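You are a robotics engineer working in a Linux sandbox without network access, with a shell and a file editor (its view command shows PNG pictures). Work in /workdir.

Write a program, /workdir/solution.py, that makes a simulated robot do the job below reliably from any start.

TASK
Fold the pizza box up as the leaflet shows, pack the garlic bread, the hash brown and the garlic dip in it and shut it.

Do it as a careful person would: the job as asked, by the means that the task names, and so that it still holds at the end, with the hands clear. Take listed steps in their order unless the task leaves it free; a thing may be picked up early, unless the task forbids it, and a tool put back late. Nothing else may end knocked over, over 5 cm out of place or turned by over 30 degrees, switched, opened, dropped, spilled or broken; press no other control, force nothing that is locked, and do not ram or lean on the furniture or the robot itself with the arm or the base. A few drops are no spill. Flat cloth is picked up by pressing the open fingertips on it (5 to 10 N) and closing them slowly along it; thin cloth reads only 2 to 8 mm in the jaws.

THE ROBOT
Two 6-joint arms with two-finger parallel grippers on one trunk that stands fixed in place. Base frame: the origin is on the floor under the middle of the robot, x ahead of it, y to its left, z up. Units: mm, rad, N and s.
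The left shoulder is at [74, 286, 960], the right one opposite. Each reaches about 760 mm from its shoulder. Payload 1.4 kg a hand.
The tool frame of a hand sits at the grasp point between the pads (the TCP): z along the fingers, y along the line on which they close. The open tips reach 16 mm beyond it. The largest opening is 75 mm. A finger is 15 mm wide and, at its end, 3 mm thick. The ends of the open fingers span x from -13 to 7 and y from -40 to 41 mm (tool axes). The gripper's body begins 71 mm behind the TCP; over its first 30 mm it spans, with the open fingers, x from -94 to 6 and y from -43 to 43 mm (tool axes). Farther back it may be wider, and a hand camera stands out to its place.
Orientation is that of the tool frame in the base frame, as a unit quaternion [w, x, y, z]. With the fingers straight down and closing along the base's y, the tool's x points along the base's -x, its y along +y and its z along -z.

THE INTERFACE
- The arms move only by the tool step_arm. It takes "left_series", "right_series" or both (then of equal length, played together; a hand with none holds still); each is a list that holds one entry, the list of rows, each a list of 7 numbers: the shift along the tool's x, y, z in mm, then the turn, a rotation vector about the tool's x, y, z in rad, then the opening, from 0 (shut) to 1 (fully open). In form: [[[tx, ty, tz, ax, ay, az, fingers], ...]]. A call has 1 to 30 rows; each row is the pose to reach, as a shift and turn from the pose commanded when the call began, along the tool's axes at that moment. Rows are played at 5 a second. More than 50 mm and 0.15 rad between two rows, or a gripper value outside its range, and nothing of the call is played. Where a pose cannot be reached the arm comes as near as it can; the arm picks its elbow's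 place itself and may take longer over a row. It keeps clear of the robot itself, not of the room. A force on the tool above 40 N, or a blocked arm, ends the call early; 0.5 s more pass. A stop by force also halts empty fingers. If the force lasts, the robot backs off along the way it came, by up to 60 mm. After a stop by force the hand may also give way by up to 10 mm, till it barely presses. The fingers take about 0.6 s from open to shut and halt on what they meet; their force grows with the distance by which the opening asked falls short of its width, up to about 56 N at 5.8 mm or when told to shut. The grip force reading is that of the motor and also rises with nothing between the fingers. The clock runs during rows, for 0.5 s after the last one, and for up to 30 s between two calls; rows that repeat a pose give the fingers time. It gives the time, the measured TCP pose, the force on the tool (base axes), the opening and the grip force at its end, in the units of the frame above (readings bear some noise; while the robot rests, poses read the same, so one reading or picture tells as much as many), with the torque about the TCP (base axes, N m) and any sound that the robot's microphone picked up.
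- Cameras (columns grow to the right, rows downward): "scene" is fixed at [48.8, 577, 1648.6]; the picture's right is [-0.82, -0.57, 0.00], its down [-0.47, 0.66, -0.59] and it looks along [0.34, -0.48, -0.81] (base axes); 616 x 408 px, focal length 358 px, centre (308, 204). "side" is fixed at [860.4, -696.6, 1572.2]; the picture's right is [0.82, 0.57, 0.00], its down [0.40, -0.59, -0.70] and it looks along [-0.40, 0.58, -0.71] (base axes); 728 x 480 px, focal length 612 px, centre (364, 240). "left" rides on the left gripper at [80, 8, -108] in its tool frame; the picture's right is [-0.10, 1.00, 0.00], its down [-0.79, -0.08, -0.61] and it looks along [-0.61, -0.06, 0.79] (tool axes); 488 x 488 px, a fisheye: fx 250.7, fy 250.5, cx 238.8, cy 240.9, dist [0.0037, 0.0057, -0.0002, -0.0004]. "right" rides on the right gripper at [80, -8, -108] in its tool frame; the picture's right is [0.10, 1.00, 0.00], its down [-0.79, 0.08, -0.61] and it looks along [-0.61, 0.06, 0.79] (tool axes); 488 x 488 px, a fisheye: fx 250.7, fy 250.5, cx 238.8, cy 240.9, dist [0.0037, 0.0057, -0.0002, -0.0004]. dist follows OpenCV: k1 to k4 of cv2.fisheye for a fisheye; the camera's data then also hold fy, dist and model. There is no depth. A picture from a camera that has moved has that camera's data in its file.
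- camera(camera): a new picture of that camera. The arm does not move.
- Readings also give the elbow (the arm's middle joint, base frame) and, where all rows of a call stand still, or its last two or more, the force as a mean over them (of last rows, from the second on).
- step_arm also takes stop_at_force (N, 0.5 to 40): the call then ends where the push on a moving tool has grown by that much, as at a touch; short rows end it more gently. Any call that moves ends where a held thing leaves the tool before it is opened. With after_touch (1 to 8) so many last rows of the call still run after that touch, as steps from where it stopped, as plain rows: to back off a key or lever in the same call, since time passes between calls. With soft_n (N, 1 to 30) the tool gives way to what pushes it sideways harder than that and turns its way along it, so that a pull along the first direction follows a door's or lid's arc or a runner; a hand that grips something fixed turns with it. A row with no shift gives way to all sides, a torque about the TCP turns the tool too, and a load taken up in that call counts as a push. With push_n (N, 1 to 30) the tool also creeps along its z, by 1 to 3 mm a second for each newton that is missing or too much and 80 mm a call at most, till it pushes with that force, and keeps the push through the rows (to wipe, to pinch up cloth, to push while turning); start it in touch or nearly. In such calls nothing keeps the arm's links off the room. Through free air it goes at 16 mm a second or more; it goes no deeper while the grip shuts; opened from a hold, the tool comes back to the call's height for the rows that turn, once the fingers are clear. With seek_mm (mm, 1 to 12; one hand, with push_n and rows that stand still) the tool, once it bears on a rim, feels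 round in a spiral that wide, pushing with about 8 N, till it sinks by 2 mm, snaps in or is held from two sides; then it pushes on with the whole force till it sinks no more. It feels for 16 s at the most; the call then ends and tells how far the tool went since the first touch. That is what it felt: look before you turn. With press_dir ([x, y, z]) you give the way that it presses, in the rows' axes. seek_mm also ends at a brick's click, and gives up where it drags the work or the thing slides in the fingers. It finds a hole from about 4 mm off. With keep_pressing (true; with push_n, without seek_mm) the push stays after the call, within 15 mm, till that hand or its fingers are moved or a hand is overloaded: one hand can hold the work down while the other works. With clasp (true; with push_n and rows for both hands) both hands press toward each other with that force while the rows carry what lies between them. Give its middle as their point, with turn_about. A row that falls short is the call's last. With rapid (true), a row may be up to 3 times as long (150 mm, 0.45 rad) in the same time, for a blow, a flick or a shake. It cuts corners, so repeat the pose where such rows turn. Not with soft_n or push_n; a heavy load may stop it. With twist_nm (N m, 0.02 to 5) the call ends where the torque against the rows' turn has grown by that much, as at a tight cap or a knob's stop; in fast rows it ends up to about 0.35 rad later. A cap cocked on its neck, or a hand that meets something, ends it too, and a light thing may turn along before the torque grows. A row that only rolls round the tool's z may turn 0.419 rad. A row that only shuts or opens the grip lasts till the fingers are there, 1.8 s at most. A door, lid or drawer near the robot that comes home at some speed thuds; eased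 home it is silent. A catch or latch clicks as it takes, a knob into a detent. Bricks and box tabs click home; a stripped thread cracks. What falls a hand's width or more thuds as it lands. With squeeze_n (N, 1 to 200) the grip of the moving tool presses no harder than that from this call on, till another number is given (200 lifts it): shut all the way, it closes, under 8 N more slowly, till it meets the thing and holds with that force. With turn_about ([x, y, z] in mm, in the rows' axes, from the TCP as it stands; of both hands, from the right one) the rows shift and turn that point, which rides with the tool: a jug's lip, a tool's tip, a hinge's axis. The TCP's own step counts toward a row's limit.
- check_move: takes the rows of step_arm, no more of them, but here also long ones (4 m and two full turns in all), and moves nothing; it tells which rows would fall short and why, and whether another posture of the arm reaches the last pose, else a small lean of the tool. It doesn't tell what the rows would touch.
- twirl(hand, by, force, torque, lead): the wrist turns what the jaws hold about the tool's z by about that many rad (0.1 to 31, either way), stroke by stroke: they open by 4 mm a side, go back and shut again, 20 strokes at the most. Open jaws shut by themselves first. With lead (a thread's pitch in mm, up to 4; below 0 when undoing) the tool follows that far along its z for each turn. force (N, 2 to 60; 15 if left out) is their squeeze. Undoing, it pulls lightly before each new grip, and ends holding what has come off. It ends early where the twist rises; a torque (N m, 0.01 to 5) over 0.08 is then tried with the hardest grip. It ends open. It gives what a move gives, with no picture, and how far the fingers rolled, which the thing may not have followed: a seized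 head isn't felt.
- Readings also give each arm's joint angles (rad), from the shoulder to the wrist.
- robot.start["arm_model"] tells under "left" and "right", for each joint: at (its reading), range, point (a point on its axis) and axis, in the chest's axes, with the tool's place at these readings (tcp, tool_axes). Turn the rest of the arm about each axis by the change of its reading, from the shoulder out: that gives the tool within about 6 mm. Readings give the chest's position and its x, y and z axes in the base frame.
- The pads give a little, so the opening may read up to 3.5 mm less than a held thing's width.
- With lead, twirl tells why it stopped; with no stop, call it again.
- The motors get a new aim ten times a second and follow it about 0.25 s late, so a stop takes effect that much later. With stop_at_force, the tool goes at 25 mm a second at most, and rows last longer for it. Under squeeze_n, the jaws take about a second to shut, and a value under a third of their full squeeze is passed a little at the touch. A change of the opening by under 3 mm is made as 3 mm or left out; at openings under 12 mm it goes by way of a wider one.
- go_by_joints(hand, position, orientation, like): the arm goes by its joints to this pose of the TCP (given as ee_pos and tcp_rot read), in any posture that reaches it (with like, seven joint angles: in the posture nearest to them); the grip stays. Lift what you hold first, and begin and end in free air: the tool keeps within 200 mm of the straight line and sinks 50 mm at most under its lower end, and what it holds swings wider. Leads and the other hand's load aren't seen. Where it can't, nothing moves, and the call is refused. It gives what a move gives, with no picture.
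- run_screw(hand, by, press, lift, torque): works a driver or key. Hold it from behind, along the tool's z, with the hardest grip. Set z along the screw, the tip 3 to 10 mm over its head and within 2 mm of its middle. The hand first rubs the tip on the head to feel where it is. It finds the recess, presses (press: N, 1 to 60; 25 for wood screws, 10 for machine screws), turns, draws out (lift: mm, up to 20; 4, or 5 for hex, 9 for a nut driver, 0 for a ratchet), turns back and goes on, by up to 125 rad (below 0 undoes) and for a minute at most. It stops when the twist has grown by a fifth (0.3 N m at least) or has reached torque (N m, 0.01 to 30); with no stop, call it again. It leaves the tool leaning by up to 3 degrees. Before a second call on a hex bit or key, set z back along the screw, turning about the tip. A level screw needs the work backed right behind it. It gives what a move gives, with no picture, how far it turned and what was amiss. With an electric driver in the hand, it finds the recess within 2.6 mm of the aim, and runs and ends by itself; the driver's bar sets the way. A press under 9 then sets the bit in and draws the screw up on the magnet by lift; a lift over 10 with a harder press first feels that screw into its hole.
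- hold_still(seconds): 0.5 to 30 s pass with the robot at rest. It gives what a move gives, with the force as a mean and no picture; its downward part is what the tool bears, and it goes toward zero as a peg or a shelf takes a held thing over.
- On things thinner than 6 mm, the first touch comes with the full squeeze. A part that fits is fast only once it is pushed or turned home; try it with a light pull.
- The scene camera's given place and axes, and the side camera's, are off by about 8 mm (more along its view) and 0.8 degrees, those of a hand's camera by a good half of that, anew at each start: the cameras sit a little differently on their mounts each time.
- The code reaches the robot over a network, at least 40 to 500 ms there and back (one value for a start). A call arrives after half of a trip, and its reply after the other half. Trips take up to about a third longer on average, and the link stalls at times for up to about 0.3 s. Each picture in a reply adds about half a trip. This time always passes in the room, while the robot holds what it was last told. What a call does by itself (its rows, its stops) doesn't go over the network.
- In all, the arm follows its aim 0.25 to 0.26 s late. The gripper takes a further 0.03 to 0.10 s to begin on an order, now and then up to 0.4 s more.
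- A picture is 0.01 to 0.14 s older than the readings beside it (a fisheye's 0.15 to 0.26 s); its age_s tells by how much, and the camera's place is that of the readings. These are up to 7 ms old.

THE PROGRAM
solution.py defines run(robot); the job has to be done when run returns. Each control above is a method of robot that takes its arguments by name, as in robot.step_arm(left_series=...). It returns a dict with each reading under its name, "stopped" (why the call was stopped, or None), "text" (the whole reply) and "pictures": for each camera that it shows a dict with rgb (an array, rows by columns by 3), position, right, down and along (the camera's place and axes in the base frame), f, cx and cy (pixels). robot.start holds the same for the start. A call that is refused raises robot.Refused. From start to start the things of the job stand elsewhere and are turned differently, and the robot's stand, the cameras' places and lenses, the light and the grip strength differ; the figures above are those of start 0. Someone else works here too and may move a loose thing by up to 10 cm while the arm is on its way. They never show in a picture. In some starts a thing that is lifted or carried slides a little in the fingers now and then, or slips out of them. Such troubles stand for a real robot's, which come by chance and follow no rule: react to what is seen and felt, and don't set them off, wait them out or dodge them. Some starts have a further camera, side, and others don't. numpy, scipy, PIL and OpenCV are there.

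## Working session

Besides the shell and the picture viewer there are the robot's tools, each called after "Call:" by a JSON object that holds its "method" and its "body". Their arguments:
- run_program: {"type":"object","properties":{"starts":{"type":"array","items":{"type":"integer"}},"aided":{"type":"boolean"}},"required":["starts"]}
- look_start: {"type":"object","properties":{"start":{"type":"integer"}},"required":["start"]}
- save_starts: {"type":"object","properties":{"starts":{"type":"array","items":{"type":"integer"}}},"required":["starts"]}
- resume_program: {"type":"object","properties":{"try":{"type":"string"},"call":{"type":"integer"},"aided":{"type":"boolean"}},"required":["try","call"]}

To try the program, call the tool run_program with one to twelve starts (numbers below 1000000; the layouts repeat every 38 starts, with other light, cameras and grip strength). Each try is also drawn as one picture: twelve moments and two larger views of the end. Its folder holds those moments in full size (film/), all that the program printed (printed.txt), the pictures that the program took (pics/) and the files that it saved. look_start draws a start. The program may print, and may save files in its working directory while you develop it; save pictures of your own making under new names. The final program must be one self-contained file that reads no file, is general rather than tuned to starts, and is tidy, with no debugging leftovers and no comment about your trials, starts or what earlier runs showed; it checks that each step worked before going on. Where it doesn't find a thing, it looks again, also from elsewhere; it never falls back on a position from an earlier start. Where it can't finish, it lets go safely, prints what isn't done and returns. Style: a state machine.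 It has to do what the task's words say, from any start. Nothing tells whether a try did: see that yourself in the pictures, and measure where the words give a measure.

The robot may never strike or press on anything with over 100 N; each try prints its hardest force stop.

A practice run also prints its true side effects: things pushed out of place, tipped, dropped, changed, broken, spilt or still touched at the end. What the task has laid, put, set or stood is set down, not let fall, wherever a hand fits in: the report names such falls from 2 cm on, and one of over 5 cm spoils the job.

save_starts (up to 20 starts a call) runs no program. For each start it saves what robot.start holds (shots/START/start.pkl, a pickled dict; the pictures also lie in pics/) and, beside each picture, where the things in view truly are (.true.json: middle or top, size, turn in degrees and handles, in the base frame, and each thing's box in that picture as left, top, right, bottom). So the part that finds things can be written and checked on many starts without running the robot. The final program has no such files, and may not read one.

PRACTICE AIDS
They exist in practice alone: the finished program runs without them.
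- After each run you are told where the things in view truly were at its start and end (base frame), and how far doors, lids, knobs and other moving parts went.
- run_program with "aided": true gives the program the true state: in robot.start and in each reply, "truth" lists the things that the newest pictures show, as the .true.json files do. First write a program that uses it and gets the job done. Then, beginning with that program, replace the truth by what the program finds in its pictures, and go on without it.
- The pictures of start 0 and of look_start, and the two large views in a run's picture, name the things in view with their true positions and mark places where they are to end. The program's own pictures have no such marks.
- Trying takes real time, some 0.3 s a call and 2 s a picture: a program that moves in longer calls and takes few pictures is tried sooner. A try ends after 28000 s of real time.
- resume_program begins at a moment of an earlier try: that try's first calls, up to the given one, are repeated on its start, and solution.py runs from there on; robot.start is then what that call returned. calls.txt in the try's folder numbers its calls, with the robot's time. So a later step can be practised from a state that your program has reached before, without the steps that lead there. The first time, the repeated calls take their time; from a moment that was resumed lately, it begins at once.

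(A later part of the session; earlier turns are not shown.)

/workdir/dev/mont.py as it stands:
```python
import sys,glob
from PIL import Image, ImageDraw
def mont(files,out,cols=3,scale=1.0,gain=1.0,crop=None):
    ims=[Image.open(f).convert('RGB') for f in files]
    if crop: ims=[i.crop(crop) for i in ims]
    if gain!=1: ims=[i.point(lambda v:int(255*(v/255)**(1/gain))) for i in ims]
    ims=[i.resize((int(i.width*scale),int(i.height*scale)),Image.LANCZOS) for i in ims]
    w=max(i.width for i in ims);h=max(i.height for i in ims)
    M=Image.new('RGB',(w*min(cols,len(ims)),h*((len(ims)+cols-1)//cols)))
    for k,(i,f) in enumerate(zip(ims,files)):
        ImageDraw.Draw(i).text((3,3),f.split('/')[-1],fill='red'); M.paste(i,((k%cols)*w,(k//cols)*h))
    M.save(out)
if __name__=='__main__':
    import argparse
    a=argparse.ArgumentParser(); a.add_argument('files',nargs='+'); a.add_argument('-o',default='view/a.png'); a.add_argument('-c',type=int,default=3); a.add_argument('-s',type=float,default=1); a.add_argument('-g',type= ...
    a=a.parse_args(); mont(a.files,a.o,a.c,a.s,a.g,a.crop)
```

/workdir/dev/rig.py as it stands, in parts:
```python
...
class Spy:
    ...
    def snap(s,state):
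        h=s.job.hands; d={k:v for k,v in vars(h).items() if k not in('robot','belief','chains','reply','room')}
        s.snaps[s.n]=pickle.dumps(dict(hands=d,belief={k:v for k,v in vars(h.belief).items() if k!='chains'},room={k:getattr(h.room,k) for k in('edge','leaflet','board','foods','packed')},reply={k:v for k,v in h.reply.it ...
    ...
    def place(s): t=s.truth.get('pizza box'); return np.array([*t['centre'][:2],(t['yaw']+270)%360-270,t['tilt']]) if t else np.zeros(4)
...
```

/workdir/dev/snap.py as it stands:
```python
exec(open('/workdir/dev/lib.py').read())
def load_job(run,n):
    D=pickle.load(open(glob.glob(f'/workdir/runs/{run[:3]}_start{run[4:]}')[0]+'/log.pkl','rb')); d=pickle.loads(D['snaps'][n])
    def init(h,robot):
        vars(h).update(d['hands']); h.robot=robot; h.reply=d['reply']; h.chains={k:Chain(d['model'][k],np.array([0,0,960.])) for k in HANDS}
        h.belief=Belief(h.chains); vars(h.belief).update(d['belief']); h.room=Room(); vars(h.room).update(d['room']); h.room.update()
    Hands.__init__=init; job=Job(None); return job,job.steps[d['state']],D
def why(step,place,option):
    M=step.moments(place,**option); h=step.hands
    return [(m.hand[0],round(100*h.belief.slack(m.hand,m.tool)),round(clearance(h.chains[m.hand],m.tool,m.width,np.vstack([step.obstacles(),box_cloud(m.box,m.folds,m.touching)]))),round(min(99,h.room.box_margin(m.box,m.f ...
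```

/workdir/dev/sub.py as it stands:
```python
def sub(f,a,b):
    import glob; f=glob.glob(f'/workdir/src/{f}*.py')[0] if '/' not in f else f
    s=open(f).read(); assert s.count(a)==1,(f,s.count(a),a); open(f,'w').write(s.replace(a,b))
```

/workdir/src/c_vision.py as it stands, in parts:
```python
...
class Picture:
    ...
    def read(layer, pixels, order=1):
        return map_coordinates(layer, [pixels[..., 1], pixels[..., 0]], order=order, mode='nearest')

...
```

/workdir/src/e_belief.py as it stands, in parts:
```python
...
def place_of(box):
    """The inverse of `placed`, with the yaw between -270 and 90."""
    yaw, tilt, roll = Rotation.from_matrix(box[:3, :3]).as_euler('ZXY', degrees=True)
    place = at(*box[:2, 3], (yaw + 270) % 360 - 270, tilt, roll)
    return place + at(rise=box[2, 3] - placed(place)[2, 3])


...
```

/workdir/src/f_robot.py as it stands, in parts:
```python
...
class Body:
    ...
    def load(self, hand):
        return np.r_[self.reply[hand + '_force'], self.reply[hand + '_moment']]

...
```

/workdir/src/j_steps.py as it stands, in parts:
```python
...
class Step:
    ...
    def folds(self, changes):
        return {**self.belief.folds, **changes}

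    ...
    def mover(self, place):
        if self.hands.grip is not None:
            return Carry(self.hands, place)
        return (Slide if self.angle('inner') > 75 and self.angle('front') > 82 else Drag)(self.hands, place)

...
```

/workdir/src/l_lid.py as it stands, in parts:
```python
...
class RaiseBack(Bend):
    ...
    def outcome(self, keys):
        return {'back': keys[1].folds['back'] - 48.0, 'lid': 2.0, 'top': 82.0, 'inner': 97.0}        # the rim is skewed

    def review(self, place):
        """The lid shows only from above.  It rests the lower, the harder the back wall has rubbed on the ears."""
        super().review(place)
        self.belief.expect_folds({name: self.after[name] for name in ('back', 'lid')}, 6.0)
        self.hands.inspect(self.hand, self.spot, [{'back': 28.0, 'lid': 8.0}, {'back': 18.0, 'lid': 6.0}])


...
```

```bash
cd /workdir && python3 - <<'E'
exec(open('dev/sub.py').read())
sub('l_', "{'back': keys[1].folds['back'] - 48.0, 'lid': 2.0, 'top': 82.0, 'inner': 97.0}        # the rim is skewed", "{'back': 0.34 * keys[1].folds['back'], 'lid': 0.0, 'top': 82.0, 'inner': 97.0}        # the rim may skew")
sub('l_', "[{'back': 28.0, 'lid': 8.0}, {'back': 18.0, 'lid': 6.0}]", "[{'back': 26.0, 'lid': 10.0}, {'back': 18.0, 'lid': 4.0}]")
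sub('l_', "The lid shows only from above.  It rests the lower, the harder the back wall has rubbed on the ears.", "The lid shows only from above.  Its own crease bends too, where the back wall has rubbed on the ears.")
E
grep -h 'plan .*[0-9]s$' runs/079*/log.txt | awk '{s=$NF; sub("s","",s); if (s>12) print}' | cut -c1-120; cat > /tmp/a.py <<'E'
exec(open('/workdir/dev/snap.py').read())
job,step,D=load_job('079_2014',50)
print(step.belief.place(),step.room.edge,place_of(step.room.leaflet)[:3])
for opt in step.options[:2]: print(opt,why(step,step.station,opt[1]))
m=step.mover(step.station)
for c,o in m.options[:4]: print(o,why(m,step.belief.place(),o))
E
python3 /tmp/a.py 2>&1 | tail -12
```

```text
   plan StartSide -1 64 (-60, 0) at [420. 450. -24.   0.] m10 17s
   plan RaiseFront 1 1 -65 at [385. 245.  -8.   0.] m10 6s
   plan FoldFlap 50 0 -1 20 0 at [385. 115.  -7.   0.] m10 4s
   plan StartSide -1 64 (-60, 0) at [420. 450. -24.   0.] m8 62s
   plan RaiseFront 1 1 -65 at [385. 245.  -8.   0.] m10 4s
   plan LiftEar 1 0 at [400. 450.  24.   0.] m10 34s
   plan Drag (0, 0, 3.0) 0 0 -60  m4 7s
   plan FoldSide -1 44 153 (50, 30)  m8 18s
   plan FoldSide -1 32 136 (-55, 0) at [435. 390. -16.   0.] m10 6s
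   plan StartSide -1 64 (-60, 0) at [420. 360. -24.   0.] m10 8s
   plan RaiseFront 1 1 -65 at [385. 245.  -8.   0.] m10 7s
   plan RollFront -1 -1 55 at [422. 155. -14.   0.] m9 4s
   plan FoldFlap 50 0 -1 20 0 at [385. 145.  -7.   0.] m10 4s
   plan StartSide -1 64 (-60, 0) at [420. 390. -24.   0.] m10 17s
   plan RollFront -1 -1 55 at [422. 155. -14.   0.] m9 15s
   plan LiftEar 1 0 at [400. 330.   0.   0.] m8 7s
   plan StartSide -1 64 (-60, 0) at [400. 450.  -8.   0.] m10 29s
   plan LiftEar 1 0 at [400. 360.   8.   0.] m2 23s
   plan StartSide 1 64 (-60, 0) at [340. 330.  16.   0.] m2 91s
   plan RaiseFront 1 1 -65 at [385. 245.  -8.   0.] m10 4s
   plan StartSide -1 60 (-60, 0) at [420. 420. -24.   0.] m10 76s
   plan FoldSide 1 44 153 (80, 30)  m7 4s
   plan RaiseFront -1 1 -45 at [405. 275.  -8.   0.] m10 3s
   plan RollFront -1 -1 55 at [422. 185. -14.   0.] m8 7s
   plan FoldFlap 50 0 -1 20 0 at [365. 145.  -7.   0.] m10 4s
   plan RaiseFront 1 1 -65 at [385. 245.  -8.   0.] m10 4s
   plan CreaseRim 1 -45 (-25, -65, -6) at [365. 215.  16.   0.] m10 6s
[436.1  98.6  10.6   0.    0.    0. ] 259.0 [678.  168.    9.3]
(0, {'flip': 1, 'top': 64, 'slide': (-60, 0)}) [('l', 47, 36, 99), ('l', 54, 40, 99), ('l', 24, 40, 99), ('l', 4, 34, 73), ('l', -13, 16, 44), ('l', 17, 40, 73), ('l', 51, 40, 99), ('l', 70, 40, 99), ('l', 47, 38, 99), ('l', 0, 40, 99)]
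(np.float64(1.75), {'flip': 1, 'top': 64, 'slide': (-30, 0)}) [('l', 47, 36, 99), ('l', 54, 40, 99), ('l', 24, 40, 99), ('l', -1, 34, 88), ('l', -25, 16, 74), ('l', 12, 40, 88), ('l', 51, 40, 99), ('l', 70, 40, 99), ('l', 47, 38, 99), ('l', 0, 40, 99)]
{'spot': (0, 0, 3.0), 'spin': 0, 'tilt': 0, 'bulge': 0} [('l', 58, 40, 4, 171), ('l', 66, 40, 99, 164), ('l', 73, 40, 99, 157), ('l', 77, 40, 99, 149), ('l', 80, 40, 99, 142), ('l', 82, 40, 99, 135), ('l', 35, 40, 4), ('l', 57, 40, 99)]
{'spot': (0, 0, 3.0), 'spin': 0, 'tilt': 0, 'bulge': -30} [('l', 58, 40, 4, 171), ('l', 75, 40, 90, 134), ('l', 81, 40, 85, 127), ('l', 85, 40, 81, 119), ('l', 87, 40, 82, 118), ('l', 82, 40, 99, 135), ('l', 35, 40, 4), ('l', 57, 40, 99)]
{'spot': (0, 0, 3.0), 'spin': 0, 'tilt': 0, 'bulge': -60} [('l', 58, 40, 4, 171), ('l', 83, 40, 60, 104), ('l', 88, 40, 55, 97), ('l', 86, 40, 51, 89), ('l', 86, 40, 58, 94), ('l', 82, 40, 99, 135), ('l', 35, 40, 4), ('l', 57, 40, 99)]
{'spot': (0, 0, 3.0), 'spin': 0, 'tilt': 20, 'bulge': 0} [('l', 101, 40, 4, 171), ('l', 95, 40, 99, 164), ('l', 82, 40, 99, 157), ('l', 72, 40, 99, 149), ('l', 66, 40, 99, 142), ('l', 63, 40, 99, 135), ('l', 82, 40, 4), ('l', 73, 40, 99)]
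```

```bash
cd /workdir && cat src/g_space.py; cat src/h_survey.py
```

```text
# --------------------------------------------------------------------------
# Room for the hands and the box.  Whatever stands above the table is a cloud of points.
# --------------------------------------------------------------------------

def post(x, y, radius, low, high):
    return np.array([(x + radius * cosd(a), y + radius * sind(a), z)
                     for a in range(0, 360, 30) for z in np.arange(low, high + 1, 20)])


SHELF_FRONT, SHELF_END, SHELF_LOW, SHELF_HIGH = 174, 425, 790, 862        # the beam that carries the arms
SHELF_LENGTH = np.linspace(-SHELF_END, SHELF_END, 71)
TRUNK = np.vstack([lattice([SHELF_FRONT], SHELF_LENGTH, np.linspace(SHELF_LOW, SHELF_HIGH, 3)),
                   lattice(np.arange(60, SHELF_FRONT, 20), SHELF_LENGTH[::2], [SHELF_HIGH]),
                   post(60, 300, 74, 860, 1000), post(60, -300, 74, 860, 1000), post(-40, 0, 45, 860, 1400)])

LEAFLET_FACE = turn(Y, 30)
LEAFLET = lattice([0], np.linspace(-225, 225, 24), np.linspace(0, 310, 17)) @ LEAFLET_FACE.T - 12 * X
BOARD_TOP = TABLE + 10
BOARD = lattice(np.linspace(-150, 150, 16), np.linspace(-112, 112, 12), [BOARD_TOP - TABLE + 3])

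Food = namedtuple('Food', 'length width height squareness hues saturation slot')
FOODS = {'garlic bread': Food(104, 49, 21, 2.6, (70, 92), 0.36, (42, 5)),
         'hash brown': Food(76, 48, 18, 4.5, (48, 71), 0.56, (-42, 47)),
         'garlic dip': Food(53, 53, 28, 2.0, (115, 175), 0.07, (-42, -40))}


def food_outline(food, grown=0.0):
    round_ = np.array([(cosd(a), sind(a)) for a in range(0, 360, 12)])
    half = np.array([food.length, food.width]) / 2 + grown
    return np.c_[half * round_ / np.linalg.norm(round_, food.squareness, axis=1, keepdims=True), np.zeros(len(round_))]


def food_cloud(food, where):
    rings = ((0, food.height / 3), (0, food.height), (-12, food.height))
    return apply(where, np.vstack([food_outline(food, grown) + height * Z for grown, height in rings]))


def panel_points(panel, spacing):
    ring = np.vstack([np.linspace(a, b, 1 + math.ceil(np.linalg.norm(b - a) / 6))[:-1]
                      for a, b in zip(panel.hull, np.roll(panel.hull, -1, 0))])
    low, high = panel.hull.min(0), panel.hull.max(0)
    inner = lattice(np.arange(low[0], high[0], spacing), np.arange(low[1], high[1], spacing), [0])[:, :2]
    inner = inner[(inner @ panel.normals.T < panel.offsets - 2).all(1)]
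    return np.c_[np.vstack([ring, inner]), np.full(len(ring) + len(inner), CARD / 2)]


PANEL_POINTS = {name: panel_points(panel, 16) for name, panel in PANELS.items()}


def box_cloud(box, folds, without=()):
    return np.vstack([box[:3, 3]] + [apply(box @ panel_pose(name, folds), points)
                                     for name, points in PANEL_POINTS.items() if name not in without])


class Room:
    """What stands round the box: the table's edge, the leaflet, the board, and the food on it."""

    def __init__(self):
        self.edge, self.leaflet, self.board, self.foods = SHELF_FRONT, None, None, {}
        self.packed = {}        # the food in the box, with its pose in the box's frame
        self.update()

    def note_food(self, name, where=None, box=None):
        """Notes where a food is, or forgets it."""
        self.foods.pop(name, None)
        self.packed.pop(name, None)
        if where is not None and (np.abs((inverse(box) @ where)[:2, 3]) < 85).all():
            self.packed[name] = inverse(box) @ where
        elif where is not None:
            self.foods[name] = where
        self.update()

    def update(self):
        things = (self.leaflet, LEAFLET), (self.board, BOARD)
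        self.fixed = np.vstack([TRUNK] + [apply(where, cloud) for where, cloud in things if where is not None])
        self.cloud = np.vstack([self.fixed] + [food_cloud(FOODS[name], where) for name, where in self.foods.items()])
        self.tree = cKDTree(self.cloud)

    def box_margin(self, box, folds, held):
        """How far the box stays from all else and, unless it is held, from toppling off the table."""
        cloud = box_cloud(box, folds)
        distance = self.tree.query(cloud[::2], distance_upper_bound=40)[0].min()
        free = max(distance - 14, 0.3 * distance)
        return free if held else min(free, cloud[:, 0].mean() - self.edge - 40)


FINGER_PLANES = [ConvexHull(hull).equations for hull in hand_hulls(0)[2:4]]
BODY_PLANES = [ConvexHull(hull).equations for hull in hand_hulls(0)[4:]]
BODY_CORNERS = np.vstack(hand_hulls(0)[4:])
WRIST_BLOCKS = np.array([[(-34, -34, -32), (96, 34, 52)], [(-42, -44, 30), (42, 44, 112)]], float)


def wrist_pose(chain, tool):
    _, _, neck, wrist = chain.shape(tool[None])[1][0]
    side, up = unit(np.cross(Z, wrist - chain.points[0])), unit(neck - wrist)
    return pose(wrist, np.column_stack([np.cross(side, up), side, up]))


def arm_hulls(chain, tool, width):
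    """Convex pieces of a whole arm, in the base frame."""
    _, elbow, neck, _ = chain.shape(tool[None])[1][0]
    ball = 48 * np.vstack([np.eye(3), -np.eye(3)])
    return ([apply(tool, hull) for hull in hand_hulls(width)]
            + [apply(wrist_pose(chain, tool), lattice(*block.T)) for block in WRIST_BLOCKS]
            + [np.vstack([elbow + ball, neck + ball])])


def filled(hulls):
    """Points all through convex pieces."""
    return np.vstack([np.linspace(a, b, 2 + int(np.linalg.norm(b - a) / 30))
                      for hull in hulls for a, b in itertools.combinations(hull, 2)])


def clearance(chain, tool, width, cloud):
    """How far (mm, up to 40) a hand and its wrist stay from the cloud, and all but the fingers from the table."""
    wrist = wrist_pose(chain, tool)
    cloud = cloud[cloud[:, 2] > TABLE + CARD]
    points = apply(inverse(wrist), cloud)
    room = min(40.0, apply(tool, BODY_CORNERS)[:, 2].min() - TABLE - CARD, wrist[2, 3] - TABLE - 45,
               *(np.maximum(low - points, points - high).max(1).min() for low, high in WRIST_BLOCKS))
    points = apply(inverse(tool), cloud)
    points = points[(np.abs(points - [0, 0, -75]) < [140, 105, 132]).all(1)]
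    if len(points):
        folded = np.c_[points[:, 0], np.abs(points[:, 1]) - finger_offset(width), points[:, 2]]
        for planes, spots in [(p, folded) for p in FINGER_PLANES] + [(p, points) for p in BODY_PLANES]:
            room = min(room, (spots @ planes[:, :3].T + planes[:, 3]).max(1).min())
    return room


# --------------------------------------------------------------------------
# Finding things.  A view is a picture with its camera's pose in the base frame.
# --------------------------------------------------------------------------

def seen(view, layer, points):
    """A layer's values at points of the room, and whether the picture shows them."""
    picture, eye = view
    points = apply(inverse(eye), points)
    pixels = picture.project(points)
    return picture.read(layer, pixels), picture.sees(pixels) & (points[..., 2] > 0)


def coloured(picture, hues, least, most=np.inf):
    """1 where a picture has a hue (degrees) and a saturation within these bounds, -1 where it has not."""
    tint = -np.diff(np.log(gaussian_filter(picture.rgb, (0.6, 0.6, 0)) + 12), axis=2)
    greys = tint[(picture.grey > 60) & (np.linalg.norm(tint, axis=2) < 0.2)]
    tint -= np.median(greys, 0) if len(greys) else 0
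    hue, saturation = np.degrees(np.arctan2(tint[..., 1], tint[..., 0])) % 360, np.linalg.norm(tint, axis=2)
    within = (hues[0] < hue) & (hue < hues[1]) & (least < saturation) & (saturation < most)
    return gaussian_filter(np.where(within, 1.0, -1.0), 0.7)


def brownness(picture):
    return coloured(picture, (35, 85), 0.14, 0.62)


def find_pattern(views, layers, inside, outside, middle, reach, step=(18, 18, 6)):
    """The (x, y, yaw) within `reach` of `middle` that lays the points `inside` on the layers, and not those `outside`.

    Also gives how well they agree, from -1 to 1, in the view that shows them best.
    """
    points, step = np.vstack([inside, outside]), np.array(step, float)
    weights = np.r_[np.full(len(inside), 0.5 / len(inside)), np.full(len(outside), -0.5 / len(outside))]
    for _ in range(3):
        xs, ys, yaws = (m + s * np.arange(-(r // s), r // s + 1) for m, r, s in zip(middle, reach, step))
        shifts = lattice(xs, ys, [TABLE])
        scores = np.array([[np.prod(seen(view, layer, shifts[:, None] + points @ turn(Z, yaw).T), 0) @ weights
                            for view, layer in zip(views, layers)] for yaw in yaws])
        turned, moved = np.unravel_index(scores.sum(1).argmax(), (len(yaws), len(shifts)))
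        middle, reach, step = [*shifts[moved, :2], yaws[turned]], np.minimum(1.4 * step, reach), step / 3
    return np.array(middle), scores[turned, :, moved].max()


def find_box(view, folds, middle, reach):
    """Looks for the box's silhouette."""
    eye = apply(inverse(placed(middle)), view[1][:3, 3])
    chosen = np.flatnonzero(MARK_FACE <= 0)[::3]
    rim, axes = mark_places(folds, chosen, 0 * chosen)
    aside = unit(np.cross(np.einsum('nij,nj->ni', axes, MARK_ALONG[chosen]), rim - eye))
    points = np.vstack([rim + k * aside for k in (-14, 14)])
    on_card = np.isfinite(first_hits(panel_poses(folds), eye, points).min(0))
    place, score = find_pattern([view], [brownness(view[0])], points[on_card][::2], points[~on_card], middle, reach)
    return at(*place), score


def find_food(view, food, foot, middle, reach):
    """Looks for the outline of a food that stands at the height `foot`; gives its pose and the agreement."""
    layer = coloured(view[0], food.hues, food.saturation)
    level = (foot - TABLE + food.height * (0.6 if food.squareness > 4 else 1)) * Z
    inside, outside = (np.vstack([food_outline(food, grown)[k % 2::2] for k, grown in enumerate(rings)]) + level
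                       for rings in ((-14, -7, -3), (2, 6, 12)))
    place, score = find_pattern([view], [layer], inside, outside, [*middle, 0],
                                (reach, reach, 90 * (food.length > food.width)), (12, 12, 18))
    return pose([*place[:2], foot], turn(Z, place[2])), score


DRAWINGS = [(a, h) for a in (-152, -54, 49, 153) for h in (134, 221)] + [(-100, 45), (102, 45)]


def find_leaflet(views):
    """Looks for the leaflet's drawings and the paper between them; gives the middle of its foot."""
    brown = [(0, a + da, h + dh) for a, h in DRAWINGS for da, dh in ((-17, 0), (17, 0), (0, 7), (0, -9))]
    plain = ([(0, a, h) for a in (-200, -102, 0, 102, 200) for h in (100, 165, 180, 255)]
             + [(0, a, h) for a in (-180, -30, 0, 25, 185) for h in (15, 45, 75)]
             + [(0, a, h) for a in (-152, -52, 52, 152) for h in (93, 183, 270)])
    return find_pattern(views, [brownness(picture) for picture, _ in views],
                        brown @ LEAFLET_FACE.T, plain @ LEAFLET_FACE.T, (700, 150, 0), (220, 330, 36))


def find_table_edge(views, limit):
    """The x of the table's front edge: the farthest long line short of `limit` in the table's plane."""
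    xs, ys = np.arange(130, 400, 2.0), np.arange(-280, 600, 8.0)
    points = lattice(xs, ys, [TABLE]).reshape(len(ys), len(xs), 3)
    strength = np.zeros(len(xs))
    for view in views:
        light, shown = seen(view, view[0].light, points)
        shown &= seen(view, brownness(view[0]), points)[0] < 0
        eye = view[1][:3, 3]
        for height in (SHELF_LOW, SHELF_HIGH):
            spots = points + (eye - points) * (height - TABLE) / (eye[2] - TABLE)
            shown &= (spots[..., 0] > SHELF_FRONT + 8) | (np.abs(spots[..., 1]) > SHELF_END + 15)
        clear = maximum_filter1d(~shown, 11, 1, mode='constant', cval=1) == 0
        steps = (np.roll(light, -3, 1) - np.roll(light, 3, 1)) * clear * (xs < limit)
        strength += np.abs(np.median(steps.reshape(-1, 10, len(xs)), 1)).clip(0, 0.2).mean(0) / len(views)
    return xs[strength >= 0.7 * strength.max()].max() - 3 if strength.max() > 0.025 else SHELF_FRONT, strength.max()
```

```bash
cd /workdir && cat dev/replay.py; python3 dev/calls.py 079_2014 56 66 s-,fe- 2>&1 | cut -c1-200; grep -h 'plan StartSide' runs/07[3469]*/log.txt | grep -v ' at ' | awk '{print $3,$4,$5,$6}' | sort | uniq -c | sort -rn
```

```text
"""replay.py run n : writes a solution.py that plays call n of the run row by row, with pictures"""
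import sys,pickle,glob
r,s=sys.argv[1].split('_'); n=int(sys.argv[2])
e=[e for e in pickle.load(open(glob.glob(f'/workdir/runs/{r}_start{s}/log.pkl')[0],'rb'))['log'] if e['n']==n][0]
h='left' if 'left_series' in e['kw'] else 'right'
open('/workdir/solution.py','w').write(f'''
import numpy as np
from scipy.spatial.transform import Rotation as R
np.set_printoptions(suppress=True,precision=2,linewidth=200)
rows={e['kw'][h+'_series'][0]!r}; h={h!r}
def P(r):
    T=np.eye(4); T[:3,3]=r[:3]; T[:3,:3]=R.from_rotvec(r[3:6]).as_matrix(); return T
def run(robot):
    last=np.eye(4)
    for k,r in enumerate(rows):
        d=np.linalg.inv(last)@P(r); last=P(r)
        a=robot.step_arm(**{{h+'_series':[[[*d[:3,3].tolist(),*R.from_matrix(d[:3,:3]).as_rotvec().tolist(),r[6]]]]}})
        T={{t['name']:t for t in a.get('truth') or []}}; B=T.get('pizza box',{{}})
        print(k+1,np.array(a[h+'_ee_pos']),np.array(a[h+'_force']),np.array(a[h+'_moment']),a[h+'_gripper_width'],a['stopped'],B.get('centre'),B.get('tilt'),[(n[10:],t['now']) for n,t in T.items() if abs(t.get('now',0))>3])
        if k>={int(sys.argv[3])}:
            for c in ('scene','side',h):
                if c in robot.start['pictures'] or c!='side':
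                    try: robot.camera(camera=c)
                    except Exception as x: pass
        if a['stopped']: break
''')
56 t143 hold_still  s-=0 fe-=18 box 412 447 741 -23.0 0 
57 t0 camera left s-=0 fe-=18 box 412 447 741 -23.0 0 
58 t148 step_arm  left 13 [243. 368. 820.] w66.0 [ 0.2  0.4 -0.1] s-=0 fe-=18 box 412 447 741 -23.0 0 
59 t150 hold_still  s-=0 fe-=18 box 412 447 741 -23.0 0 
60 t0 camera left s-=0 fe-=18 box 412 447 741 -23.0 0 
61 t154 step_arm  left 4 [244. 370. 761.] w41.3 [-1.1 -0.2  0.4] s-=0 fe-=18 box 412 447 742 -23.0 0 
62 t156 step_arm  left 12 [247. 366. 779.] w41.3 [0.4 0.6 1.7] s-=42 fe-=12 box 395 450 742 -22.0 0 STOP
63 t159 step_arm  left 10 [284. 352. 822.] w71.3 [ 0.3  0.2 -0.8] s-=17 fe-=14 box 396 450 742 -21.0 0 
64 t162 step_arm  left 11 [288. 430. 891.] w74.9 [-0.2 -0.4 -0.6] s-=17 fe-=14 box 396 450 742 -21.0 0 
65 t163 hold_still  s-=17 fe-=14 box 396 450 742 -21.0 0 
66 t0 camera left s-=17 fe-=14 box 396 450 742 -21.0 0 
     43 1 64 (10, 0)
     23 -1 64 (-60, 0)
     16 -1 60 (-60, 0)
      9 1 64 (-60, 0)
      2 1 64 (40, 0)
      2 -1 64 (10, 0)
      2 -1 56 (-60, 0)
      1 1 64 (-30, 0)
      1 1 60 (-60, 0)
```

```bash
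cd /workdir && python3 dev/replay.py 079_2014 62 7
```

```text
(no output)
```

Call:
{"method": "resume_program", "body": {"try": "079_start2014", "call": 61, "aided": true}}

```text
start 2014: the program ran to its end; ended at 168 s after 22 calls; force stops 0; side effects: order box front is still touched; order box left front ear is still touched; picture: runs/080_start2014/film.png
truly, at the start (base frame, mm): pizza box middle [433.0, 95.0, 741.0], turned 11.0 degrees; garlic bread middle [609.0, -292.0, 760.0], turned -103.0 degrees; pizza box inside top [432.0, 97.0, 743.0], turned 11.0 degrees; hash brown middle [526.0, -255.0, 759.0], turned -113.0 degrees; garlic dip middle [441.0, -250.0, 764.0], turned -95.0 degrees; pizza box left side middle [309.0, 70.0, 741.0], turned to 0.0 degrees (shut 90.0, open 0.0); pizza box left front ear middle [336.0, -59.0, 741.0], turned to -0.0 degrees (shut 90.0, open 0.0); pizza box left back ear middle [284.0, 198.0, 741.0], turned to 0.0 degrees (shut 90.0, open 0.0); pizza box front wall middle [458.0, -33.0, 741.0], turned to -0.0 degrees (shut 90.0, open 0.0); pizza box wall top middle [464.0, -60.0, 741.0], turned to 0.0 degrees (shut 90.0, open 0.0); pizza box inner wall middle [469.0, -86.0, 741.0], turned to 0.0 degrees (shut 90.0, open 0.0); pizza box back wall middle [407.0, 223.0, 741.0], turned to -0.0 degrees (shut 90.0, open 0.0); pizza box left lid wing middle [268.0, 327.0, 741.0], turned to 0.0 degrees (shut 90.0, open 0.0); pizza box right side middle [556.0, 120.0, 741.0], turned to 0.0 degrees (shut 90.0, open 0.0); pizza box right front ear middle [582.0, -10.0, 741.0], turned to 0.0 degrees (shut 90.0, open 0.0); pizza box lid middle [382.0, 347.0, 741.0], turned to 0.0 degrees (shut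 90.0, open 0.0)
truly, at the end (base frame, mm): pizza box middle [360.0, 451.0, 748.0], turned -22.0 degrees; garlic bread middle [609.0, -292.0, 760.0], turned -103.0 degrees; pizza box inside top [361.0, 453.0, 750.0], turned -22.0 degrees; hash brown middle [526.0, -255.0, 759.0], turned -113.0 degrees; garlic dip middle [441.0, -250.0, 764.0], turned -95.0 degrees; pizza box left front ear middle [211.0, 369.0, 762.0], turned to 12.3 degrees (shut 90.0, open 0.0); pizza box front wall middle [311.0, 330.0, 745.0], turned to -0.0 degrees (shut 90.0, open 0.0); pizza box wall top middle [301.0, 305.0, 744.0], turned to 0.3 degrees (shut 90.0, open 0.0); pizza box inner wall middle [291.0, 280.0, 743.0], turned to -0.0 degrees (shut 90.0, open 0.0); pizza box left side middle [255.0, 493.0, 763.0], turned to 65.0 degrees (shut 90.0, open 0.0); pizza box right front ear middle [427.0, 281.0, 753.0], turned to 0.2 degrees (shut 90.0, open 0.0); pizza box right side middle [476.0, 404.0, 757.0], turned to 0.2 degrees (shut 90.0, open 0.0); pizza box left back ear middle [304.0, 614.0, 766.0], turned to 0.2 degrees (shut 90.0, open 0.0); pizza box back wall middle [409.0, 573.0, 751.0], turned to -1.4 degrees (shut 90.0, open 0.0); pizza box right back ear middle [525.0, 525.0, 760.0], turned to 0.1 degrees (shut 90.0, open 0.0); pizza box left lid wing middle [351.0, 735.0, 743.0], turned to 0.3 degrees (shut 90.0, open 0.0)
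truly, parts that move: pizza box left side turns from 90 (shut) to 0 (open) degrees: 0 at the start, -0.1 to 65 on the way, 65 at the end; pizza box left front ear turns from 90 (shut) to 0 (open) degrees: -0 at the start, -0 to 45.1 on the way, 12.3 at the end; pizza box left back ear turns from 90 (shut) to 0 (open) degrees: 0 at the start, 0 to 0.2 on the way, 0.2 at the end; pizza box front wall turns from 90 (shut) to 0 (open) degrees: -0 at the start, -0 to 0.2 on the way, -0 at the end; pizza box wall top turns from 90 (shut) to 0 (open) degrees: 0 at the start, 0 to 0.3 on the way, 0.3 at the end; pizza box inner wall turns from 90 (shut) to 0 (open) degrees: 0 at the start, 0 to 0 on the way, -0 at the end; pizza box back wall turns from 90 (shut) to 0 (open) degrees: -0 at the start, -1.4 to -0 on the way, -1.4 at the end; pizza box left lid wing turns from 90 (shut) to 0 (open) degrees: 0 at the start, 0 to 0.3 on the way, 0.3 at the end
1 [247.6 370.2 764.3] [-1.6 -0.4  1. ] [-0.06 -0.08 -0.07] 41.3 None [414.0, 448.0, 742.0] 0 [('left front ear', 17.3), ('left side', 6.1)]
2 [251.3 370.5 767.1] [-2.8 -1.3  5.1] [-0.01 -0.35  0.07] 41.3 None [415.0, 449.0, 742.0] 0 [('left front ear', 17.0), ('left side', 12.4)]
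3 [254.5 370.2 770.6] [-3.1 -0.1  4.7] [-0.01 -0.34  0.  ] 41.3 None [415.0, 449.0, 742.0] 0 [('left front ear', 17.4), ('left side', 19.0)]
4 [257.5 369.1 773.5] [-2.5  0.   7. ] [-0.04 -0.36 -0.08] 41.3 None [415.0, 449.0, 742.0] 0 [('left front ear', 17.1), ('left side', 25.4)]
5 [257.8 369.2 773.8] [-0.2 -0.6  7.9] [-0.04 -0.44 -0.11] 41.3 None [415.0, 449.0, 742.0] 0 [('left front ear', 13.2), ('left side', 29.3)]
6 [256.7 368.3 775.1] [ 5.1 -0.1 16.5] [-0.02 -0.67 -0.03] 41.3 None [413.0, 451.0, 742.0] 0 [('left front ear', 12.4), ('left side', 33.8)]
7 [247.5 366.9 777.8] [ 5.1  0.8 12.2] [-0.1  -0.58  0.07] 41.3 None [399.0, 452.0, 741.0] 0 [('left front ear', 11.9), ('left side', 40.8)]
8 [237.7 365.8 779.9] [ 6.5  0.7 12.4] [-0.02 -0.44  0.  ] 41.3 None [382.0, 451.0, 742.0] 0 [('left front ear', 11.9), ('left side', 48.7)]
9 [230.4 364.8 780.4] [2.6 0.1 8.7] [ 0.03 -0.4   0.  ] 41.3 None [369.0, 452.0, 744.0] 1 [('left front ear', 11.9), ('left side', 56.5)]
10 [224.6 364.9 778.4] [1.6 0.4 7.6] [ 0.11 -0.35 -0.1 ] 41.3 None [360.0, 451.0, 748.0] 4 [('left front ear', 12.3), ('left side', 64.9)]
11 [224.7 364.9 778.4] [1.2 0.9 7.5] [ 0.05 -0.33  0.03] 41.3 None [360.0, 451.0, 748.0] 4 [('left front ear', 12.3), ('left side', 64.9)]
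12 [224.7 364.9 778.4] [ 2.3 -0.8  6.9] [ 0.09 -0.35  0.02] 41.3 None [360.0, 451.0, 748.0] 4 [('left front ear', 12.3), ('left side', 64.9)]
```

```bash
cd /workdir && cat runs/0{69,73,74,76,78,79}_start*/printed.txt | grep -v '^The box is folded' | sed 's/stopped in row [0-9]* ([a-z ]*): //; s/; the commanded.*//; s/(the readings.*//; s/(opening.*//' | cut -c1-110 | sort | uniq -c | sort -rn; ls -d runs/0{69,73,74,76,78,79}_start* | wc -l; cat dev/food.py | head -30
```

```text
      5 pack the garlic bread: the right arm stopped: the held thing left the tool
      5 fold the first wing: the box is not seen where it was
      4 start the near side: the left arm stopped: the force on the tool passed its limit at 40 N 
      4 shut the lid: the right hand does not hold the rim 
      3 pack the hash brown: the right arm stopped: the held thing left the tool
      3 pack the hash brown: the hash brown has moved
      3 pack the garlic bread: the garlic bread has moved
      3 pack the garlic bread: the garlic bread cannot be found
      2 pack the hash brown: the right hand does not hold the hash brown 
      2 pack the garlic dip: the garlic dip has moved
      1 start the near side: the left arm stopped: the held thing left the tool
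      1 shut the lid: the left arm stopped: the force on the tool passed its limit at 46 N 
      1 put the box down: the right hand has no free way
      1 pack the garlic bread: the right hand does not hold the garlic bread 
      1 lift the far ear: the left hand does not hold the ear 
      1 fold the second wing: the right hand has no free way
      1 fold the near side: the left hand does not hold the side- 
      1 fold the near side: the left arm stopped: the held thing left the tool
      1 Giving up: the right arm stopped: right hand out of reach, approached as far as the arm can: row 1 (row 1: the
      1 Giving up: cannot shut the lid.  Not done: shut the lid.
      1 Giving up: cannot pack the garlic bread.  Not done: pack the garlic bread, pack the hash brown, pack the garli
      1 Giving up: cannot lift the near ear.  Not done: lift the near ear, start the near side, lift the far ear, star
      1 Giving up: cannot fold the first wing.  Not done: fold the first wing, fold the second wing, put the box down,
62
exec(open('/workdir/dev/lib.py').read())
r,s=sys.argv[1].split('_'); a,b=int(sys.argv[2]),int(sys.argv[3])
D=pickle.load(open((glob.glob(f'/workdir/runs/{r}_start{s}/log.pkl') or glob.glob(f'/workdir/runs/{r}*/log.pkl'))[0],'rb'))
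ch={k:Chain(D['model'][k],np.array([0,0,960.])) for k in HANDS}; B=Belief(ch)
for e in D['log']:
    if a<=e['n']<=b and e['name']=='step_arm' and e['state'].startswith('pack') and 'right_series' in e['kw']:
        L=[l for l in D['looks'] if l['n']>e['n']]; B.state=L[0]['state'].copy(); R=e['reply']; h='right'; f=e['true'][e['state'][9:]]
        t=B.truly(h,np.array(R[h+'_joint angles'])[JOINTS])@read_pose(R,h); F=pose(f['centre'],turn(Z,f['yaw']))
        print(e['n'],e['state'][9:],f['centre'],f['yaw'],f.get('tilt'),'tip',apply(t,TIP),'in food',apply(inverse(F)@t,TIP),'w%.1f'%R[h+'_gripper_width'],np.array(R[h+'_force']))
```

```bash
cd /workdir && grep -l 'cannot be found\|cannot lift' runs/0{69,73,74}_start*/printed.txt; for f in $(grep -l 'pack .*held thing\|pack .*does not hold' runs/0{73,74,76,79}_start*/printed.txt); do d=$(dirname $f); python3 - $d <<'E'
import sys,pickle,numpy as np
D=pickle.load(open(sys.argv[1]+'/log.pkl','rb')); L=D['log']
for i,e in enumerate(L):
    if e['state'].startswith('pack') and e['name']=='step_arm' and e['reply'].get('stopped'):
        nm=e['state'][9:]; a=L[i-1]['true'][nm]; b=L[min(i+8,len(L)-1)]['true'][nm]
        print(sys.argv[1][5:],e['n'],nm,e['reply']['stopped'][:18],'of',len(e['kw']['right_series'][0]),'from',a['centre'],'to',b['centre'],'tilt',b.get('tilt'),'hand',np.round(e['reply']['right_ee_pos']),'box',e['true']['pizza box']['centre'])
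E
done
```

```text
runs/073_start245/printed.txt
runs/074_start380/printed.txt
073_start245 293 garlic bread stopped in row 9 ( of 20 from [363.0, -248.0, 760.0] to [422.0, -182.0, 769.0] tilt 41 hand [ 452. -142.  839.] box [419.0, 135.0, 741.0]
073_start332 290 garlic bread stopped in row 7 ( of 16 from [475.0, -193.0, 760.0] to [486.0, -156.0, 760.0] tilt 0 hand [ 480. -102.  826.] box [361.0, 118.0, 741.0]
074_start406 310 hash brown stopped in row 7 ( of 30 from [516.0, -264.0, 759.0] to [536.0, -260.0, 759.0] tilt 0 hand [ 587. -233.  835.] box [358.0, 148.0, 741.0]
076_start449 284 hash brown stopped in row 16  of 30 from [535.0, -298.0, 759.0] to [421.0, -139.0, 755.0] tilt 10 hand [ 412. -103.  827.] box [359.0, 154.0, 741.0]
079_start1067 317 hash brown stopped in row 11  of 28 from [628.0, -222.0, 759.0] to [608.0, -143.0, 759.0] tilt 0 hand [607. -67. 827.] box [386.0, 119.0, 741.0]
```

```bash
cd /workdir && cat dev/spy.py | head -30; ls runs/073_start245/pics | grep png | tail -22 | tr '\n' ' '; dev/lg 073_245 'pack the garlic bread' | head -20
```

```text
# replays the right-hand pictures taken while packing: estimate against truth
exec(open('/workdir/dev/lib.py').read())
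def cases(run):
    d=glob.glob(f'/workdir/runs/{run.split("_")[0]}_start{run.split("_")[1]}')[0]; D=pickle.load(open(d+'/log.pkl','rb'))
    ch={k:Chain(D['model'][k],np.array([0,0,960.])) for k in HANDS}; B=Belief(ch)
    files=sorted(f for f in glob.glob(d+'/pics/*.png') if not f.split('/')[-1].startswith('000'))
    cams=[e for e in D['log'] if e['name']=='camera']; assert len(cams)==len(files),(len(cams),len(files))
    lookn={l['n'] for l in D['looks']}; last=None; fi=dict(zip([e['n'] for e in cams],files))
    for e in D['log']:
        if e['name']!='camera': last=e['reply']; continue
        if e['kw']['camera']!='right' or e['n'] in lookn or not(e['state'].startswith('pack') or (e['state']=='survey' and e['n']>26)): continue
        L=[l for l in D['looks'] if l['n']>e['n']] or D['looks'][-1:]; B.state=L[0]['state'].copy()
        pic=load(fi[e['n']]); pic.camera='right'; pic.angles=np.array(last['right_joint angles'])[JOINTS]
        snap=pickle.loads(D['snaps'][max(D['snaps'])]); mount=snap['hands']['mounts']['right']
        into=inverse(remounted(mount,B.part('right'))); pic.hide([apply(into,h) for h in hand_hulls(last['right_gripper_width'])[:6]])
        tool=B.truly('right',pic.angles)@read_pose(last,'right')
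        for name in ([e['state'][9:]] if e['state']!='survey' else FOODS):
            if name in e['true']: t=e['true'][name]; yield dict(run=run,n=e['n'],pic=pic,eye=B.camera(pic),name=name,true=pose([*t['centre'][:2],t['foot_top_z'][0]],turn(Z,t['yaw'])),tool=tool,file=fi[e['n']])
def draw(c,poses,s=2):
    pic=c['pic']; I=cv2.resize(pic.rgb[...,::-1].astype(np.uint8),None,fx=s,fy=s,interpolation=cv2.INTER_CUBIC); f=FOODS[c['name']]
    for W,col in zip(poses,[(0,255,0),(0,0,255),(255,0,0)]):
        for h in (0,f.height):
            for p in pic.project(apply(inverse(c['eye'])@W,food_outline(f)+h*Z)): cv2.circle(I,tuple(int(v) for v in (p+.5)*s),1,col,-1)
    m=(pic.project(apply(inverse(c['eye'])@poses[0],[0,0,10]))*s).astype(int).clip(200,488*s-200)
    I=I[m[1]-200:m[1]+200,m[0]-200:m[0]+200].copy(); cv2.putText(I,f"{c['run']} {c['n']}",(3,14),0,.5,(0,255,255)); return I
if __name__=='__main__':
    ims=[]
    for run in sys.argv[1:]:
        for c in cases(run):
            f=FOODS[c['name']]; T=c['true']; W,sc=find_food((c['pic'],c['eye']),f,T[2,3],T[:2,3],36); d=inverse(T)@W
364_right.png 367_right.png 370_right.png 373_right.png 376_scene.png 377_side.png 380_left.png 384_right.png 387_right.png 390_right.png 393_right.png 396_scene.png 397_side.png 400_left.png 404_right.png 407_right.png 410_right.png 413_right.png 416_scene.png 417_side.png 420_left.png 423_scene.png == pack the garlic bread #1 @287 t=786
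   plan Pack 0 30 -5 0 90  m10
   width garlic bread 42.0 [-0.5 -0.7  0.7] off [ 2.8 -8.8 -6.5] s-=89 s+=89 fe-=90 fe+=90 be-=80 be+=81 front=89 top=83 inner=96 back=23 lid=9 flap=76 w-=92 w+=92 box 419 135 -7 0
   FAIL the right arm stopped: stopped in row 9 (right hand): the held thing left the tool; the commanded pose is now the measured one | s-=89 s+=89 fe-=90 fe+=90 be-=80 be+=81 front=89 top=83 inner=9
   look @298 left ok 0.56 100 [8.2 3.1 0.7] top 91/83 inner 88/96
   -> s-=89 s+=89 fe-=90 fe+=90 be-=80 be+=81 front=89 top=83 inner=96 back=23 lid=9 flap=76 w-=92 w+=92 box 419 135 -7 0
== pack the garlic bread #2 @298 t=811
   plan Pack 0 30 5 0 60  m0
   width garlic bread 35.2 [-3.1  0.2 13.3] off [-16.2  13.9  -1.8] s-=89 s+=89 fe-=90 fe+=90 be-=80 be+=81 front=89 top=83 inner=96 back=23 lid=9 flap=76 w-=92 w+=92 box 419 135 -7 0
   width garlic bread 0.0 [ 2.6  1.6 -0.1] off [1.5 0.5 1.6] s-=89 s+=89 fe-=90 fe+=90 be-=80 be+=81 front=89 top=83 inner=96 back=23 lid=9 flap=76 w-=92 w+=92 box 419 135 -7 0
   FAIL the right hand does not hold the garlic bread (opening 0 mm) | s-=89 s+=89 fe-=90 fe+=90 be-=80 be+=81 front=89 top=83 inner=96 back=23 lid=9 flap=76 w-=92 w+=92 box 419 135 -7 0
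   look @312 left ok 0.57 112 [7.6 5.  0.7] top 92/83 inner 88/96
   -> s-=89 s+=89 fe-=90 fe+=90 be-=80 be+=81 front=89 top=83 inner=96 back=23 lid=9 flap=76 w-=92 w+=92 box 419 135 -7 0
== pack the garlic bread #3 @312 t=848
   FAIL the garlic bread cannot be found | s-=89 s+=89 fe-=90 fe+=90 be-=80 be+=81 front=89 top=83 inner=96 back=23 lid=9 flap=76 w-=92 w+=92 box 419 135 -7 0
   look @332 left ok 0.58 119 [8.7 4.8 0.7] top 92/83 inner 89/96
   -> s-=89 s+=89 fe-=90 fe+=90 be-=80 be+=81 front=89 top=83 inner=96 back=23 lid=9 flap=76 w-=92 w+=92 box 419 135 -7 0
== pack the garlic bread #4 @332 t=882
   FAIL the garlic bread cannot be found | s-=89 s+=89 fe-=90 fe+=90 be-=80 be+=81 front=89 top=83 inner=96 back=23 lid=9 flap=76 w-=92 w+=92 box 419 135 -7 0
   -> s-=89 s+=89 fe-=90 fe+=90 be-=80 be+=81 front=89 top=83 inner=96 back=23 lid=9 flap=76 w-=92 w+=92 box 419 135 -7 0
```

```bash
cd /workdir && P=runs/073_start245/pics; ls $P | grep png | awk -F_ '$1>=340 && $1<=377' | tr '\n' ' '; python3 dev/mont.py $(ls $P/*.png | awk -F'[/_]' '$5>=345 && $5<=377' | grep right | tail -6) -o view/m.png -c 3 -s 0.9; python3 - <<'E'
import pickle
D=pickle.load(open('/workdir/runs/073_start245/log.pkl','rb'))
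for e in D['log']:
    if e['n'] in (298,305,312,330): print(e['n'],{k:(e['true'][k]['centre'],e['true'][k]['yaw'],e['true'][k].get('tilt')) for k in('garlic bread','hash brown','garlic dip')})
E
```

```text
345_left.png 349_right.png 352_right.png 360_left.png 364_right.png 367_right.png 370_right.png 373_right.png 376_scene.png 377_side.png 298 {'garlic bread': ([422.0, -182.0, 769.0], -151.0, 41), 'hash brown': ([372.0, -151.0, 759.0], 174.0, 0), 'garlic dip': ([353.0, -68.0, 764.0], -168.0, 0)}
305 {'garlic bread': ([422.0, -182.0, 769.0], -151.0, 41), 'hash brown': ([372.0, -151.0, 759.0], 174.0, 0), 'garlic dip': ([353.0, -68.0, 764.0], -168.0, 0)}
312 {'garlic bread': ([423.0, -186.0, 773.0], -115.0, 82), 'hash brown': ([386.0, -149.0, 759.0], 164.0, 0), 'garlic dip': ([353.0, -68.0, 764.0], -168.0, 0)}
330 {'garlic bread': ([423.0, -186.0, 773.0], -115.0, 82), 'hash brown': ([386.0, -149.0, 759.0], 164.0, 0), 'garlic dip': ([353.0, -68.0, 764.0], -168.0, 0)}
```

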